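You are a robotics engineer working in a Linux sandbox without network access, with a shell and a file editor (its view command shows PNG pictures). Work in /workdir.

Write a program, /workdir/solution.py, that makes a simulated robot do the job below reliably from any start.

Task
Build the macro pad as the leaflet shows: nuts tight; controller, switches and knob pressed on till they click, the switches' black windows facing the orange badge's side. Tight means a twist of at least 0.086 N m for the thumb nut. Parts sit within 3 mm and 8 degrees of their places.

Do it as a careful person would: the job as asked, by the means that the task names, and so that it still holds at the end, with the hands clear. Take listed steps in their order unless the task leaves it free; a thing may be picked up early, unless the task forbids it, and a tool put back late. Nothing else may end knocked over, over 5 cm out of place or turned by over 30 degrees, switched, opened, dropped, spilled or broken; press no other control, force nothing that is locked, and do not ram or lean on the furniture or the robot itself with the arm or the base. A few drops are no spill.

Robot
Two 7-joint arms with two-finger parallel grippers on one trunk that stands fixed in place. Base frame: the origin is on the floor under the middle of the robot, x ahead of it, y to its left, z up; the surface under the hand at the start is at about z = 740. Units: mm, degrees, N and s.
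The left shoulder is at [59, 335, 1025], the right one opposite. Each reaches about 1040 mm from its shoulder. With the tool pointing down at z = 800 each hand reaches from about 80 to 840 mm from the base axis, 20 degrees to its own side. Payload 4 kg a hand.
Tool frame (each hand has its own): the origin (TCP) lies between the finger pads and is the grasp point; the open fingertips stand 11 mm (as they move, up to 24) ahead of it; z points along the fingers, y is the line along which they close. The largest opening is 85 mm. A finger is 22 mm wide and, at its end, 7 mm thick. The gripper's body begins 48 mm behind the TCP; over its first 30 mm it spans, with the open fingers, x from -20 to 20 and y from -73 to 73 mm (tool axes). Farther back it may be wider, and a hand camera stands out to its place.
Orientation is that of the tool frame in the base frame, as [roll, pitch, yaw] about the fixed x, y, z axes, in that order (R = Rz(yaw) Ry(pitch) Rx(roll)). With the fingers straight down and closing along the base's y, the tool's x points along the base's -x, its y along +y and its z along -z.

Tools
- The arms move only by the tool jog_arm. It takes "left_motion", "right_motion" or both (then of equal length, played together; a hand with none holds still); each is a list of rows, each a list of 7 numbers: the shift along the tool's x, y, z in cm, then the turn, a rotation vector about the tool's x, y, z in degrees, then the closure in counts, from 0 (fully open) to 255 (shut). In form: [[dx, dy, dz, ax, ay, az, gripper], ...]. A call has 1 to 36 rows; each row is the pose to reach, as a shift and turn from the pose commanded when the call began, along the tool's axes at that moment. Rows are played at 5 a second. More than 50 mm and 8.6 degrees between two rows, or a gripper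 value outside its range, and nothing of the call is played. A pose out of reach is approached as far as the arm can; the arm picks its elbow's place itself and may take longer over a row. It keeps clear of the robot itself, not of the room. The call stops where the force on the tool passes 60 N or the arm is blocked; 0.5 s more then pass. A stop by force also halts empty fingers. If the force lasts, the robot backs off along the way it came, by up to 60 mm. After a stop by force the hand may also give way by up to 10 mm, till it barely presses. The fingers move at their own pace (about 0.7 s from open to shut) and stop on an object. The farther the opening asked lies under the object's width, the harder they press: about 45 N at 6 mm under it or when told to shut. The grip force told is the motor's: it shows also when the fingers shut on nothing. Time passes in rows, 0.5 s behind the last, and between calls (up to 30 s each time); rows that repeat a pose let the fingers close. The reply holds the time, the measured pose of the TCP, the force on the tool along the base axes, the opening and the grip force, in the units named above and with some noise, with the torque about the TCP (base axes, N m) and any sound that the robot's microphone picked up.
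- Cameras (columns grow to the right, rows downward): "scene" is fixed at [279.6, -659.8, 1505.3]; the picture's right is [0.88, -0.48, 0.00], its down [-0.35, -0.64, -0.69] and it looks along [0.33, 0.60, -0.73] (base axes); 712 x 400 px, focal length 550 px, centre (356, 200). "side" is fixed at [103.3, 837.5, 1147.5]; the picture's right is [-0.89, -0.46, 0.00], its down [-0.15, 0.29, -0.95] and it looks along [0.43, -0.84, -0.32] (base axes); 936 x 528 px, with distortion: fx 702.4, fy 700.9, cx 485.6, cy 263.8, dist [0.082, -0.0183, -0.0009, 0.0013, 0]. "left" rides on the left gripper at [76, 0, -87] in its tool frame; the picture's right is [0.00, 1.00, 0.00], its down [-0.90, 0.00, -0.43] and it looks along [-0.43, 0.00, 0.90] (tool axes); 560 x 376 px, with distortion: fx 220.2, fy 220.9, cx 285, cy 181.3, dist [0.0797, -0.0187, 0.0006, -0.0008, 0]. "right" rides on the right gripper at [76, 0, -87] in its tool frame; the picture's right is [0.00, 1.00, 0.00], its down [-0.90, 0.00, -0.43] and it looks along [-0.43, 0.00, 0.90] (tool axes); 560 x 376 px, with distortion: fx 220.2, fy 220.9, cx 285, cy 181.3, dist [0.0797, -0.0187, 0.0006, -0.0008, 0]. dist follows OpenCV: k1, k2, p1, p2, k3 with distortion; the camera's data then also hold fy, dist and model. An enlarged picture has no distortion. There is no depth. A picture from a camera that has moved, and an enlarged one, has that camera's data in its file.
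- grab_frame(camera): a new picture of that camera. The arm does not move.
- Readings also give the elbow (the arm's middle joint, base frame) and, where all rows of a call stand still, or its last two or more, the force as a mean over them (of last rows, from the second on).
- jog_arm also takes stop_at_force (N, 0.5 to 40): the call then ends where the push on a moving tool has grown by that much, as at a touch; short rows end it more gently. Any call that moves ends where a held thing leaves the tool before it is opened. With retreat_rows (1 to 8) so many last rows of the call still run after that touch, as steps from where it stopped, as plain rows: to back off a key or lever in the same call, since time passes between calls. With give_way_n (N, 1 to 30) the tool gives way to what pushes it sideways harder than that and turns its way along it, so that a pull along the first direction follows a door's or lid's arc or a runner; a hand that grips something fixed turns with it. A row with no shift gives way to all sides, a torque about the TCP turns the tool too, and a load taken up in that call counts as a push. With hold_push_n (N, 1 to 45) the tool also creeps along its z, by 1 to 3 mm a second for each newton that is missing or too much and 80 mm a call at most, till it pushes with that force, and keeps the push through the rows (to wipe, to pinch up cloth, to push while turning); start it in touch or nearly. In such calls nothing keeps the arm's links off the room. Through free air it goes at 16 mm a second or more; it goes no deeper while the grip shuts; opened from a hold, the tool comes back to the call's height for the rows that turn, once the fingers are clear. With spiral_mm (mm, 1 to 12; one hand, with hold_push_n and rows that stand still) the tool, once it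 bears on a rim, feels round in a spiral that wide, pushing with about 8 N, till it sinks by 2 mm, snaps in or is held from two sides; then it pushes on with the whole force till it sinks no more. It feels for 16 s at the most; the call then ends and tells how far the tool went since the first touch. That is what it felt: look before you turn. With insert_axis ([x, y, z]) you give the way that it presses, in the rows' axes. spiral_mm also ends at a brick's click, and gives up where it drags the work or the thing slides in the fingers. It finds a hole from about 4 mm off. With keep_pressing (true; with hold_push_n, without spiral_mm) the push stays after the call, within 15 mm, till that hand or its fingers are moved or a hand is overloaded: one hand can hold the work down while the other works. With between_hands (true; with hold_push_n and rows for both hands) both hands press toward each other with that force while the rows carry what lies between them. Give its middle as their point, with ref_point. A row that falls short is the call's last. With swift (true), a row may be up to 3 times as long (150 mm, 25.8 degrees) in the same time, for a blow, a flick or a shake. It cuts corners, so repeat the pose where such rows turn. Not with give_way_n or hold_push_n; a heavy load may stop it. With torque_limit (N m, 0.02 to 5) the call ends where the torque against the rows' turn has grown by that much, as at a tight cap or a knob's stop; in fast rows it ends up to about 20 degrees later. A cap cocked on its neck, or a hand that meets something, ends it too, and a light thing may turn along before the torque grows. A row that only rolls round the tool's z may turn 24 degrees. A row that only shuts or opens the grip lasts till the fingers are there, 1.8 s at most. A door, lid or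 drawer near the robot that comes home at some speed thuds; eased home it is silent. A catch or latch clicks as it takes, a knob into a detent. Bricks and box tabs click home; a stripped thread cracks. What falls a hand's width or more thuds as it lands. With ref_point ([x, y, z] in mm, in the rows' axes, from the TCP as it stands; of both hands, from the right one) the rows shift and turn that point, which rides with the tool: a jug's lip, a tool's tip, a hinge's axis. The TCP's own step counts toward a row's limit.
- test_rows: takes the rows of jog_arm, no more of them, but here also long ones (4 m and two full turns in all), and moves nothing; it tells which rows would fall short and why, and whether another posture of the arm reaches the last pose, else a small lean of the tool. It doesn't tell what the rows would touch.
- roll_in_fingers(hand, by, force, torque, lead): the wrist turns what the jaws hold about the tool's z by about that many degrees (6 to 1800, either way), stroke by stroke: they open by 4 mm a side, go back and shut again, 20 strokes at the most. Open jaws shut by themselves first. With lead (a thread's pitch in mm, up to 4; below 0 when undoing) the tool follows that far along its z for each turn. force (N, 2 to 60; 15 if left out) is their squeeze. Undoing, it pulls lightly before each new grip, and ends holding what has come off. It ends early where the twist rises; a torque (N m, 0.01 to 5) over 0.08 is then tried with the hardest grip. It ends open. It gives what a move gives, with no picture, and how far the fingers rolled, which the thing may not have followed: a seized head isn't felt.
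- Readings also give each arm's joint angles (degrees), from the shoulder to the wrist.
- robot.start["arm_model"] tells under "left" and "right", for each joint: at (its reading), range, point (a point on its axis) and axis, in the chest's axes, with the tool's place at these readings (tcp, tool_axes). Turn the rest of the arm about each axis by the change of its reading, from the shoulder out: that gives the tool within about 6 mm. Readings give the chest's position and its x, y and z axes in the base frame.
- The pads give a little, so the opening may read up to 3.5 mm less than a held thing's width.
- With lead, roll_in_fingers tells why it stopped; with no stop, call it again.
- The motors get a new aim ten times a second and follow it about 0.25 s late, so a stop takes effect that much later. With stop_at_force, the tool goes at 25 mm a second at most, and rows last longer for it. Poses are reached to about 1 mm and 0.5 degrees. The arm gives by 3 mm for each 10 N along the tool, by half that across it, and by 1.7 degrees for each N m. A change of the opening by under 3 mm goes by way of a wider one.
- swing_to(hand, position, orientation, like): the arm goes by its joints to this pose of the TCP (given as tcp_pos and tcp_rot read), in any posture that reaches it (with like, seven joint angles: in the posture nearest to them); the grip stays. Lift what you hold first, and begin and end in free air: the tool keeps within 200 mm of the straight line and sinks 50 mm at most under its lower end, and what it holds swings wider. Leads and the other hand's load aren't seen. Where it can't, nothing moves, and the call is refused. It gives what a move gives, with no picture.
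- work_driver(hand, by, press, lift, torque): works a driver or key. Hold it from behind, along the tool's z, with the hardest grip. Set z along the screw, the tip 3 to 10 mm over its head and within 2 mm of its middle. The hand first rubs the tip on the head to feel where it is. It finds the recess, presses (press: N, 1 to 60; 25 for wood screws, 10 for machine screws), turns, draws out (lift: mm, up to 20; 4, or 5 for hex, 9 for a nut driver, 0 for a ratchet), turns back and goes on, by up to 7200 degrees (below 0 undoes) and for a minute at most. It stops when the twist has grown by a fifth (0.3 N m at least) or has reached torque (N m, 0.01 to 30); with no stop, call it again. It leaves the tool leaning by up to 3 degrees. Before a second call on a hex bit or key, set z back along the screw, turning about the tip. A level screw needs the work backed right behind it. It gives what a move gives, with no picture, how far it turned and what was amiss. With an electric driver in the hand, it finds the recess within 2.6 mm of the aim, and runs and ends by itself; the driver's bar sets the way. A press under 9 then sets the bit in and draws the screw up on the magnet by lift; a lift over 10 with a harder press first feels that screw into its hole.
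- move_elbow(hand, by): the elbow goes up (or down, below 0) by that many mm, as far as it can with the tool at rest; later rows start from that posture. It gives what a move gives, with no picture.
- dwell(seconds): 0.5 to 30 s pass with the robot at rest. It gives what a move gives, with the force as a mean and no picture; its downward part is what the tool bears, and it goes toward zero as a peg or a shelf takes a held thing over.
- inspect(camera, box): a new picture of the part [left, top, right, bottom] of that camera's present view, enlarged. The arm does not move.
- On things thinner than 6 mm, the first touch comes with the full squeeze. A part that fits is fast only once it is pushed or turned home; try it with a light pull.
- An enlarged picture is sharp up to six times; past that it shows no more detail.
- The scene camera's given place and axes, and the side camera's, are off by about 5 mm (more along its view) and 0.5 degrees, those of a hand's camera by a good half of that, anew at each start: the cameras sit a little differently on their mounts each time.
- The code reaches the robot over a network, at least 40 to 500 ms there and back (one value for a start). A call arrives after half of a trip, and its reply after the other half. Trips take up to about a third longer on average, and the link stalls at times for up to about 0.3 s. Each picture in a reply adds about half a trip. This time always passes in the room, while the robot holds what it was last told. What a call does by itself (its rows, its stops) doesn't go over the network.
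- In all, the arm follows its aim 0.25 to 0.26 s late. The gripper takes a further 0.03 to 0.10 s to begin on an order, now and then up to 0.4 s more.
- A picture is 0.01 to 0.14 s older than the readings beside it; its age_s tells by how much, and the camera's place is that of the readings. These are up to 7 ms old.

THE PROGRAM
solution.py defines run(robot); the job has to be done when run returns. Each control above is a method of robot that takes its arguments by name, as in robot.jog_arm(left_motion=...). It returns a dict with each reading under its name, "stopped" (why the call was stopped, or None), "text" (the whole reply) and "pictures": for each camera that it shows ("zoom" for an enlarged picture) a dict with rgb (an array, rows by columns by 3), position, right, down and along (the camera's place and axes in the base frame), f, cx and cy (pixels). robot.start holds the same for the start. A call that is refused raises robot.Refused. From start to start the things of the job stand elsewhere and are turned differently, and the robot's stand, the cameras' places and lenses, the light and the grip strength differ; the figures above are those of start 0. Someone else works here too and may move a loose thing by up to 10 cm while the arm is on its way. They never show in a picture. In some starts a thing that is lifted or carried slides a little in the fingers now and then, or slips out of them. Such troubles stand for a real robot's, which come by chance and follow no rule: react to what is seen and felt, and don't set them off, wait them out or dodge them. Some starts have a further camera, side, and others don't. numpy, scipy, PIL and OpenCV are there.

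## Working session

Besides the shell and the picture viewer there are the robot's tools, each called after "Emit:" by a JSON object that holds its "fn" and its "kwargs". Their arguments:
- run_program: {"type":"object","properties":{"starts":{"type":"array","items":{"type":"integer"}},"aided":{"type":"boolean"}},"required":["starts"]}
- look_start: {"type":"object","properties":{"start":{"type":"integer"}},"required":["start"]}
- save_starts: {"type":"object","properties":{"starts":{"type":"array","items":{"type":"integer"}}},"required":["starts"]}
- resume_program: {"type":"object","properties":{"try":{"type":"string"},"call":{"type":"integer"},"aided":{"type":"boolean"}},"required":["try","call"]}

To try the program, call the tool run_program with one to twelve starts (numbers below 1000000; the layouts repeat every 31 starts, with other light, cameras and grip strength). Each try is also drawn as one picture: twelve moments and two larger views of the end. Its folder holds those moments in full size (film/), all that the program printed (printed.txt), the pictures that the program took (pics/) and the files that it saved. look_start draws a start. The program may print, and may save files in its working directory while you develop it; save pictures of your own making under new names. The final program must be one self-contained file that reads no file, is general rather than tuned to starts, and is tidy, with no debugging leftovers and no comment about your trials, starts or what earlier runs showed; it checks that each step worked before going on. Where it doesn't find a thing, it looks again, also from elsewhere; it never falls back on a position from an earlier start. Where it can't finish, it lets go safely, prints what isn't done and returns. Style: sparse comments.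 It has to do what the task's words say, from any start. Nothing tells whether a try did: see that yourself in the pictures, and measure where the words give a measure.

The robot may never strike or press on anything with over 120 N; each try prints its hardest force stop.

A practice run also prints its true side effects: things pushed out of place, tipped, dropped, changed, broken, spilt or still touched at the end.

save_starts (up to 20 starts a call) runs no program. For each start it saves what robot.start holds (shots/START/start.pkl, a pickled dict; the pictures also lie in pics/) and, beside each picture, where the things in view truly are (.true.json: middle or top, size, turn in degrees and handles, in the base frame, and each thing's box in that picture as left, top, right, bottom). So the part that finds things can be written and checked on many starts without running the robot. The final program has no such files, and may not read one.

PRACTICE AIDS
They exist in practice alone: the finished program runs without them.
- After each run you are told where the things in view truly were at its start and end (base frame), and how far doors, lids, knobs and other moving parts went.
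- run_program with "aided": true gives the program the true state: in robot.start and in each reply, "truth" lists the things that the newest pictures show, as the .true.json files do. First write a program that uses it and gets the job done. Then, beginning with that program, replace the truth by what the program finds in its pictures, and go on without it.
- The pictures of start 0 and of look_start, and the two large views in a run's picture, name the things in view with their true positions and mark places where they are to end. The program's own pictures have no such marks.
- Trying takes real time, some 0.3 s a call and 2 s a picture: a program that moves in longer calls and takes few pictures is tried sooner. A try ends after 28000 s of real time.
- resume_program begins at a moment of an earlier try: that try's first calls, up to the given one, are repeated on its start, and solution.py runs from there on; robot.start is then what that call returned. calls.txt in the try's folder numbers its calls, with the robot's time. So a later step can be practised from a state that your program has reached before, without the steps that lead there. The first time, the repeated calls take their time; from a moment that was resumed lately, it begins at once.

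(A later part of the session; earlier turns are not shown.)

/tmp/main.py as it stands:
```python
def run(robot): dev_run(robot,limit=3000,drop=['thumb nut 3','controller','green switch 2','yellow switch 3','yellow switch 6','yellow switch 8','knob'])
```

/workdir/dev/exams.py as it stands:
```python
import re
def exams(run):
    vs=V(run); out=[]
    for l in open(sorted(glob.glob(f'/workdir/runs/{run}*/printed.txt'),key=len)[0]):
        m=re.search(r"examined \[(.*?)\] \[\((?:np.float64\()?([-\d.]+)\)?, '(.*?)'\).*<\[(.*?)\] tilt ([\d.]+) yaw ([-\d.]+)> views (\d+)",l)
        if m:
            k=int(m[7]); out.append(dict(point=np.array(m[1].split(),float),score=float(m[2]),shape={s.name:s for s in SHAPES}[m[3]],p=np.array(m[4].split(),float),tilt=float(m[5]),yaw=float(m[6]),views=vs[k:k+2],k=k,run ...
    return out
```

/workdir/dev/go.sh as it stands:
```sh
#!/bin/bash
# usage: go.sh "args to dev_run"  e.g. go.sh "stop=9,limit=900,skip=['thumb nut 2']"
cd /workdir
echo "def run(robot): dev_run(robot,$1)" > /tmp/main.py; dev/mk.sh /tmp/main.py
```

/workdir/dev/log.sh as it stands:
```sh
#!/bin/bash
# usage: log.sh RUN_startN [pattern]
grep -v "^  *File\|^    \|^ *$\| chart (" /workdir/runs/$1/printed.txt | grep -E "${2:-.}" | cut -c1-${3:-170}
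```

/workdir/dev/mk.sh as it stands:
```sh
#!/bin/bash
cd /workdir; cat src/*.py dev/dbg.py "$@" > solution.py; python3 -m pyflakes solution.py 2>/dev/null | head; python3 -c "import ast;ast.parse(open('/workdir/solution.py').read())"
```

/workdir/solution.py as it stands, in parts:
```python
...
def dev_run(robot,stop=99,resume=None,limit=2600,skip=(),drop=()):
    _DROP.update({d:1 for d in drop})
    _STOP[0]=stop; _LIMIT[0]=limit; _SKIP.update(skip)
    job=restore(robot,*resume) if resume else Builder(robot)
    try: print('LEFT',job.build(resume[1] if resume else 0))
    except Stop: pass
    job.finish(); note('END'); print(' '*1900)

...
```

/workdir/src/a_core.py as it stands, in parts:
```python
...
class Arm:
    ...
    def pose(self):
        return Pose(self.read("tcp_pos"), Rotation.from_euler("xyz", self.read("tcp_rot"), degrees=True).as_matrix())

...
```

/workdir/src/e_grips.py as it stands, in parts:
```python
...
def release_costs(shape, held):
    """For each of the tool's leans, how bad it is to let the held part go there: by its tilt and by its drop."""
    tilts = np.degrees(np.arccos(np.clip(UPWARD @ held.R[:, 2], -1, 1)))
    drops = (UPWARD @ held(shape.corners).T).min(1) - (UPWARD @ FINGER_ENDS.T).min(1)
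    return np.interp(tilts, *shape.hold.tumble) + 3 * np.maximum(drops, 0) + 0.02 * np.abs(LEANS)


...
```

```bash
cd /workdir
dev/go.sh "limit=2500,flip=['knob','thumb nut']"; wc -l solution.py
```

```text
2294 solution.py
```

Emit:
{"fn": "run_program", "kwargs": {"starts": [5,1,13,9]}}

```text
start 5: the program ran to its end; ended at 2077 s after 1112 calls; force stops 0; side effects: none; picture: runs/028_start5/film.png
truly, at the start (base frame, mm): steel base middle [437.0, 33.0, 754.0], turned 161.0 degrees; bottom frame middle [634.0, 287.0, 754.0], turned -81.0 degrees; pad circuit board middle [550.0, 274.0, 762.0], turned -81.0 degrees; spacer frame middle [466.0, 261.0, 754.0], turned -81.0 degrees; switch plate middle [718.0, 300.0, 753.0], turned -81.0 degrees; thumb nut middle [677.0, 108.0, 745.0], turned -49.0 degrees; thumb nut middle [722.0, 85.0, 745.0], turned -90.0 degrees; thumb nut middle [809.0, -128.0, 745.0], turned -29.0 degrees; thumb nut middle [416.0, -117.0, 745.0], turned -105.0 degrees; plug-in controller middle [572.0, 128.0, 746.0], turned 62.0 degrees; pad switch middle [427.0, -59.0, 747.0], turned -113.0 degrees; pad switch middle [735.0, -13.0, 747.0], turned -129.0 degrees; pad switch middle [756.0, 42.0, 747.0], turned -44.0 degrees; pad switch middle [634.0, -44.0, 747.0], turned -17.0 degrees; pad switch middle [561.0, -329.0, 753.0], turned -61.0 degrees; pad switch middle [694.0, -320.0, 747.0], turned 22.0 degrees
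truly, at the end (base frame, mm): steel base middle [436.0, 34.0, 754.0], turned 160.0 degrees; bottom frame middle [437.0, 34.0, 752.0], turned 160.0 degrees; pad circuit board middle [437.0, 34.0, 765.0], turned 160.0 degrees; spacer frame middle [437.0, 34.0, 758.0], turned 160.0 degrees; switch plate middle [437.0, 34.0, 761.0], turned 160.0 degrees; thumb nut middle [507.0, -12.0, 767.0], turned -9.0 degrees; thumb nut middle [364.0, 77.0, 767.0], turned -81.0 degrees; thumb nut middle [520.0, 24.0, 767.0], turned -130.0 degrees; thumb nut middle [354.0, 48.0, 767.0], turned -117.0 degrees; plug-in controller middle [492.0, 7.0, 767.0], turned 160.0 degrees; pad switch middle [469.0, 12.0, 761.0], turned 160.0 degrees; pad switch middle [458.0, 37.0, 761.0], turned 160.0 degrees; pad switch middle [451.0, 19.0, 761.0], turned 160.0 degrees; pad switch middle [440.0, 43.0, 761.0], turned 160.0 degrees; pad switch middle [398.0, 38.0, 761.0], turned 160.0 degrees; pad switch middle [476.0, 30.0, 761.0], turned 160.0 degrees
 0.42 score 0.87 agree 0.98 view 251
[1083 2040s] slot knob <[-0.14 -0.52 -0.01] tilt 0.0 yaw 0.0> 0.89 view 252
[1083 2040s] marks [-0.04  0.09  0.  ] 0.72
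[1090 2048s] pressed 8 [0.35 0.23 9.11] [0.8 0.7 0.5]
[1097 2056s] pressed 8 [ 0.35 -0.63  0.71] [0.2 0.2 1.5]
[1098 2057s]    SOUND heard: snap
[1098 2057s] pressed 16 [ 0.64 -0.73 -3.99] [-0.6  3.3  9.6]
[1100 2060s] STEP 25 final check call 1100
[1106 2065s] pad <[ 0.27  0.   -0.09] tilt 0.0 yaw 0.0> 0.92
[1106 2065s] check [array([54.54,  1.42, 27.6 ])] clicks 12
[1110 2074s] pressed with the fingertips 0.1 0
LEFT []
[1112 2077s] END

start 1: the program ran to its end; ended at 1753 s after 864 calls; force stops 0; side effects: none; picture: runs/028_start1/film.png
truly, at the start (base frame, mm): steel base middle [540.0, 87.0, 754.0], turned -178.0 degrees; bottom frame middle [742.0, 326.0, 754.0], turned -85.0 degrees; pad circuit board middle [502.0, 270.0, 750.0], turned -70.0 degrees; spacer frame middle [573.0, 311.0, 754.0], turned -85.0 degrees; switch plate middle [827.0, 333.0, 753.0], turned -85.0 degrees; thumb nut middle [675.0, 159.0, 745.0], turned 46.0 degrees; thumb nut middle [718.0, 79.0, 745.0], turned 64.0 degrees; thumb nut middle [700.0, -15.0, 745.0], turned -107.0 degrees; thumb nut middle [480.0, -238.0, 745.0], turned -132.0 degrees; plug-in controller middle [728.0, 36.0, 746.0], turned -72.0 degrees; pad switch middle [586.0, 21.0, 747.0], turned 39.0 degrees; pad switch middle [728.0, -300.0, 747.0], turned -5.0 degrees; pad switch middle [681.0, 40.0, 747.0], turned 150.0 degrees; pad switch middle [515.0, 17.0, 747.0], turned 5.0 degrees; pad switch middle [681.0, -213.0, 752.0], turned -111.0 degrees; pad switch middle [632.0, -45.0, 748.0], turned -36.0 degrees
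truly, at the end (base frame, mm): steel base middle [538.0, 89.0, 754.0], turned -179.0 degrees; bottom frame middle [539.0, 89.0, 752.0], turned -180.0 degrees; pad circuit board middle [539.0, 89.0, 765.0], turned -180.0 degrees; spacer frame middle [538.0, 89.0, 758.0], turned -179.0 degrees; switch plate middle [538.0, 89.0, 761.0], turned -180.0 degrees; thumb nut middle [456.0, 73.0, 767.0], turned -163.0 degrees; thumb nut middle [620.0, 109.0, 767.0], turned -104.0 degrees; thumb nut middle [620.0, 71.0, 767.0], turned -37.0 degrees; thumb nut middle [456.0, 103.0, 767.0], turned 13.0 degrees; plug-in controller middle [600.0, 82.0, 767.0], turned -180.0 degrees; pad switch middle [538.0, 79.0, 761.0], turned -179.0 degrees; pad switch middle [557.0, 99.0, 761.0], turned -179.0 degrees; pad switch middle [576.0, 80.0, 761.0], turned -180.0 degrees; pad switch middle [557.0, 80.0, 761.0], turned -180.0 degrees; pad switch middle [500.0, 79.0, 761.0], turned -179.0 degrees; pad switch middle [576.0, 99.0, 761.0], turned -179.0 degrees
 off [ 0.2  -0.06 -0.09]
[841 1718s] held [-0.41  0.13  0.01] tilt 0.98 score 0.9 agree 0.98 view 188
[842 1718s] slot knob <[-0.32  0.13  0.  ] tilt 0.0 yaw 0.1> 0.87 view 189
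[842 1718s] marks [-0.11  0.07  0.  ] 0.66
[849 1729s] pressed 8 [-0.11  0.22  1.2 ] [ 0.1 -1.   0.8]
[850 1730s]    SOUND heard: snap
[850 1730s] pressed 16 [ 0.29  0.42 -1.4 ] [-3.6 -3.9 10.7]
[852 1733s] STEP 25 final check call 852
[858 1739s] pad <[0.24 0.35 0.12] tilt 0.0 yaw -0.0> 0.9
[858 1739s] check [array([54.95, -0.11, 27.6 ])] clicks 12
[862 1747s] pressed with the fingertips 0.3 0
LEFT []
[864 1753s] END

start 13: the program ran to its end; ended at 2068 s after 1037 calls; force stops 0; side effects: none; picture: runs/028_start13/film.png
truly, at the start (base frame, mm): steel base middle [723.0, -8.0, 754.0], turned 117.0 degrees; bottom frame middle [713.0, 224.0, 754.0], turned -97.0 degrees; pad circuit board middle [628.0, 235.0, 762.0], turned -97.0 degrees; spacer frame middle [544.0, 246.0, 754.0], turned -97.0 degrees; switch plate middle [797.0, 213.0, 753.0], turned -97.0 degrees; thumb nut middle [422.0, -77.0, 745.0], turned -19.0 degrees; thumb nut middle [515.0, 22.0, 745.0], turned -102.0 degrees; thumb nut middle [519.0, -82.0, 745.0], turned -177.0 degrees; thumb nut middle [683.0, -254.0, 749.0], turned -74.0 degrees; plug-in controller middle [539.0, -25.0, 746.0], turned -78.0 degrees; pad switch middle [850.0, -401.0, 747.0], turned 35.0 degrees; pad switch middle [750.0, -137.0, 747.0], turned 101.0 degrees; pad switch middle [508.0, -208.0, 747.0], turned 138.0 degrees; pad switch middle [750.0, -275.0, 751.0], turned -4.0 degrees; pad switch middle [616.0, -90.0, 747.0], turned -158.0 degrees; pad switch middle [630.0, -303.0, 747.0], turned -84.0 degrees
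truly, at the end (base frame, mm): steel base middle [434.0, 42.0, 754.0], turned 115.0 degrees; bottom frame middle [434.0, 41.0, 752.0], turned 115.0 degrees; pad circuit board middle [433.0, 42.0, 765.0], turned 115.0 degrees; spacer frame middle [434.0, 42.0, 758.0], turned 115.0 degrees; switch plate middle [433.0, 42.0, 761.0], turned 115.0 degrees; thumb nut middle [385.0, 110.0, 767.0], turned 38.0 degrees; thumb nut middle [412.0, 122.0, 767.0], turned -65.0 degrees; thumb nut middle [452.0, -40.0, 767.0], turned -105.0 degrees; thumb nut middle [486.0, -24.0, 767.0], turned -151.0 degrees; plug-in controller middle [453.0, -16.0, 767.0], turned 115.0 degrees; pad switch middle [426.0, 80.0, 761.0], turned 115.0 degrees; pad switch middle [441.0, 3.0, 761.0], turned 115.0 degrees; pad switch middle [433.0, 20.0, 761.0], turned 115.0 degrees; pad switch middle [434.0, 63.0, 761.0], turned 115.0 degrees; pad switch middle [458.0, 11.0, 761.0], turned 115.0 degrees; pad switch middle [409.0, 72.0, 761.0], turned 115.0 degrees
 0.    1.78] [0.1 0.7 0.5]
[1018 2035s]    SOUND heard: snap | stopped in row 4 (left hand): the force on the tool changed by as much as was asked; the commanded pose now lies on the row's line, as far along as the tool got
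[1018 2035s] pressed 16 [-0.13  0.    0.38] [-1.  -0.9 -0.1]
[1020 2037s] STEP 25 final check call 1020
[1026 2044s] pad <[-0.5  -0.05  0.1 ] tilt 0.0 yaw -0.2> 0.88
[1026 2044s] check [array([39.84,  9.81, 27.6 ]), array([55.76, -0.39, 27.6 ])] clicks 12
[1030 2053s] pressed with the fingertips 0.4 0
[1034 2059s] pressed with the fingertips 0.4 0
LEFT []
[1037 2068s] END

start 9: the program ran to its end; ended at 1855 s after 922 calls; force stops 0; side effects: mp switch is still touched; picture: runs/028_start9/film.png
truly, at the start (base frame, mm): steel base middle [479.0, -60.0, 754.0], turned 152.0 degrees; bottom frame middle [658.0, 272.0, 754.0], turned -83.0 degrees; pad circuit board middle [574.0, 261.0, 762.0], turned -83.0 degrees; spacer frame middle [489.0, 250.0, 754.0], turned -83.0 degrees; switch plate middle [742.0, 283.0, 753.0], turned -83.0 degrees; thumb nut middle [752.0, -299.0, 749.0], turned 104.0 degrees; thumb nut middle [683.0, 136.0, 745.0], turned 130.0 degrees; thumb nut middle [790.0, -304.0, 747.0], turned -11.0 degrees; thumb nut middle [680.0, -273.0, 749.0], turned -114.0 degrees; plug-in controller middle [669.0, -31.0, 746.0], turned 99.0 degrees; pad switch middle [544.0, -372.0, 748.0], turned 54.0 degrees; pad switch middle [670.0, -76.0, 747.0], turned 11.0 degrees; pad switch middle [466.0, 75.0, 747.0], turned -80.0 degrees; pad switch middle [496.0, -220.0, 747.0], turned 18.0 degrees; pad switch middle [806.0, -347.0, 748.0], turned -69.0 degrees; pad switch middle [471.0, -155.0, 747.0], turned 7.0 degrees
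truly, at the end (base frame, mm): steel base middle [440.0, 67.0, 754.0], turned -120.0 degrees; bottom frame middle [440.0, 66.0, 752.0], turned -120.0 degrees; pad circuit board middle [439.0, 67.0, 765.0], turned -120.0 degrees; spacer frame middle [440.0, 67.0, 758.0], turned -120.0 degrees; switch plate middle [440.0, 67.0, 761.0], turned -120.0 degrees; thumb nut middle [497.0, 129.0, 767.0], turned 138.0 degrees; thumb nut middle [386.0, 3.0, 767.0], turned -115.0 degrees; thumb nut middle [464.0, 148.0, 767.0], turned 61.0 degrees; thumb nut middle [412.0, -11.0, 767.0], turned 35.0 degrees; plug-in controller middle [475.0, 116.0, 767.0], turned -120.0 degrees; pad switch middle [545.0, -374.0, 748.0], turned 56.0 degrees; pad switch middle [448.0, 63.0, 761.0], turned -120.0 degrees; pad switch middle [458.0, 79.0, 761.0], turned -120.0 degrees; pad switch middle [439.0, 46.0, 761.0], turned -120.0 degrees; pad switch middle [429.0, 30.0, 762.0], turned -120.0 degrees; pad switch middle [451.0, 105.0, 761.0], turned -120.0 degrees
ach
LEFT ['yellow switch 6', 'yellow switch 7', 'yellow switch 8', 'knob', 'final check']
[920 1853s]    SHORT right hand out of reach, approached as far as the arm can: row 1 (row 1: joint 5, 7 at its end (1 is at the shoulder); short by 6.0 mm and 6.0 degrees)
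While clearing the hands: the right hand did not get there: out of reach
[922 1855s]    SHORT right hand out of reach, approached as far as the arm can: row 1 (row 1: joint 5, 7 at its end (1 is at the shoulder); short by 14.0 mm and 7.0 degrees)
While clearing the hands: the right hand did not get there: out of reach
[922 1855s] END
```

```bash
cd /workdir; cat > dev/lg.sh <<'E'
#!/bin/bash
# usage: lg.sh RUN from_call to_call [pattern] [width]
/workdir/dev/log.sh $1 "" 400 | sed 's/np.float64//g; s/the commanded pose.*//; s/stopped in row/ST/; s/the torque grew by the amount asked/TQ/; s/: the force on the tool changed.*//; s/approached as far as the arm can//; s/(1 is at the shoulder)//; s/  */ /g' | awk -v a=$2 -v b=$3 '/^\[/{split($1,x,"["); n=x[2]+0; if(n>=a&&n<=b) print}' | grep -E "${4:-.}" | cut -c1-${5:-150}
E
chmod +x dev/lg.sh; dev/lg.sh 028_start9 0 2000 "TROUBLE|SLIP|SHORT|pop" | head -12; echo; dev/lg.sh 028_start9 868 912 "" 200 | head -24; tail -12 runs/028_start9/twist.txt; ls runs/028_start9/film
```

```text
[281 568s] TROUBLE the thumb nut 2 did not come tight
[425 892s] TROUBLE no thumb nut is in sight
[540 1164s] TROUBLE the pad is not where it was
[601 1251s] SOUND heard: pop
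[625 1286s] SOUND heard: pop
[630 1295s] SOUND heard: pop
[685 1426s] SOUND heard: pop
[690 1436s] SOUND heard: pop
[720 1496s] SOUND heard: pop
[725 1505s] SOUND heard: pop
[729 1511s] SOUND heard: pop
[738 1536s] TROUBLE the fingers did not get the yellow switch

[868 1750s] SOUND heard: pop
[872 1760s] SOUND heard: snap
[873 1761s] SOUND heard: pop
[873 1761s] pressed with the fingertips -0.1 0
[873 1761s] STEP 20 yellow switch 5 call 873
[878 1771s] examined [ 707.21 -117.53 749.7 ] [((0.98), 'yellow switch')] <[ 707.26 -117.31 747.74] tilt 0.1 yaw -138.3> views 237
[878 1771s] grip right final cost 0.0 4.74 lean 0.0 at [0. 0. 3.] crowd 0.0
[882 1781s] took False -0.03 opening 12.1 force 21.5 off [-0.34 0.75 0.03]
[885 1784s] held [-0.06 0.05 0. ] tilt 0.63 score 0.85 agree 0.7 view 239
[886 1784s] slot yellow switch 5 <[ 0.01 -0.07 -0. ] tilt 0.0 yaw -0.1> 0.81 view 240
[890 1791s] SOUND heard: snap | ST 9 (right hand)
[890 1791s] pressed 8 [-0.17 0.32 0.14] [ 2.5 2. -0.2]
[892 1794s] SOUND heard: pop
[896 1802s] SOUND heard: snap
[897 1803s] SOUND heard: pop
[897 1803s] pressed with the fingertips 0.0 0
[900 1807s] SOUND heard: snap
[901 1808s] SOUND heard: pop
[901 1808s] pressed with the fingertips 0.1 0
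[901 1808s] STEP 21 yellow switch 6 call 901
[905 1814s] examined [ 538.88 -350.75 749.7 ] [((0.87), 'yellow switch')] <[ 544.54 -350.4 746.49] tilt 107.4 yaw -2.1> views 241
[905 1814s] grip right moving cost 41.13 69.28 lean 38.46 at [0. 0. 0.4] crowd 0.34
[909 1829s] took False 0.14 opening 15.9 force 21.9 off [ 0.37 -0.02 -0.34]
[912 1838s] SHORT right hand out of reach, : row 2 (row 2: joint 5, 7 at its end ; short by 1.0 mm and 4.0 degrees)
right 168.1 0 53 439.7 89.1 804.3 42.0 49.1 -10.4 78.6 9.8 53.1 5.2
right 258.0 0 55 441.8 88.3 813.7 54.0 48.0 12.0 78.2 -11.0 55.0 -69.6
right 257.9 0 53 441.8 88.0 798.8 53.8 49.3 11.8 78.8 -11.2 53.2 -69.4
right 257.8 0 54 440.3 86.2 811.4 53.9 47.9 12.0 79.0 -11.0 54.3 -69.5
right 256.3 0 55 458.6 79.4 812.4 52.1 48.7 12.0 77.0 -10.8 55.5 -68.0
right 256.2 0 54 457.5 79.2 799.2 52.1 49.7 11.8 77.8 -11.1 53.8 -67.9
right 256.2 0 55 457.7 78.0 813.6 52.1 48.4 12.0 77.4 -10.8 55.4 -68.0
right 213.2 0 39 476.0 -315.0 830.3 9.5 31.3 10.5 110.2 -8.3 39.1 -24.2
right 207.0 0 48 558.8 -364.3 828.6 2.5 39.5 10.3 93.2 -8.6 48.0 -18.9
right 170.2 39 37 527.1 -346.6 793.6 40.5 52.8 56.2 140.2 38.7 -47.9 128.2
right 170.9 39 39 528.6 -347.2 783.0 39.8 55.0 55.3 140.1 37.1 -49.7 128.6
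left -0.3 0 51 358.6 444.7 930.0 -69.6 68.8 -113.5 117.4 60.1 99.2 105.0
00_0s.png
01_55s.png
02_115s.png
03_184s.png
04_284s.png
05_448s.png
06_634s.png
07_827s.png
08_1019s.png
09_1266s.png
10_1566s.png
11_1855s.png
```

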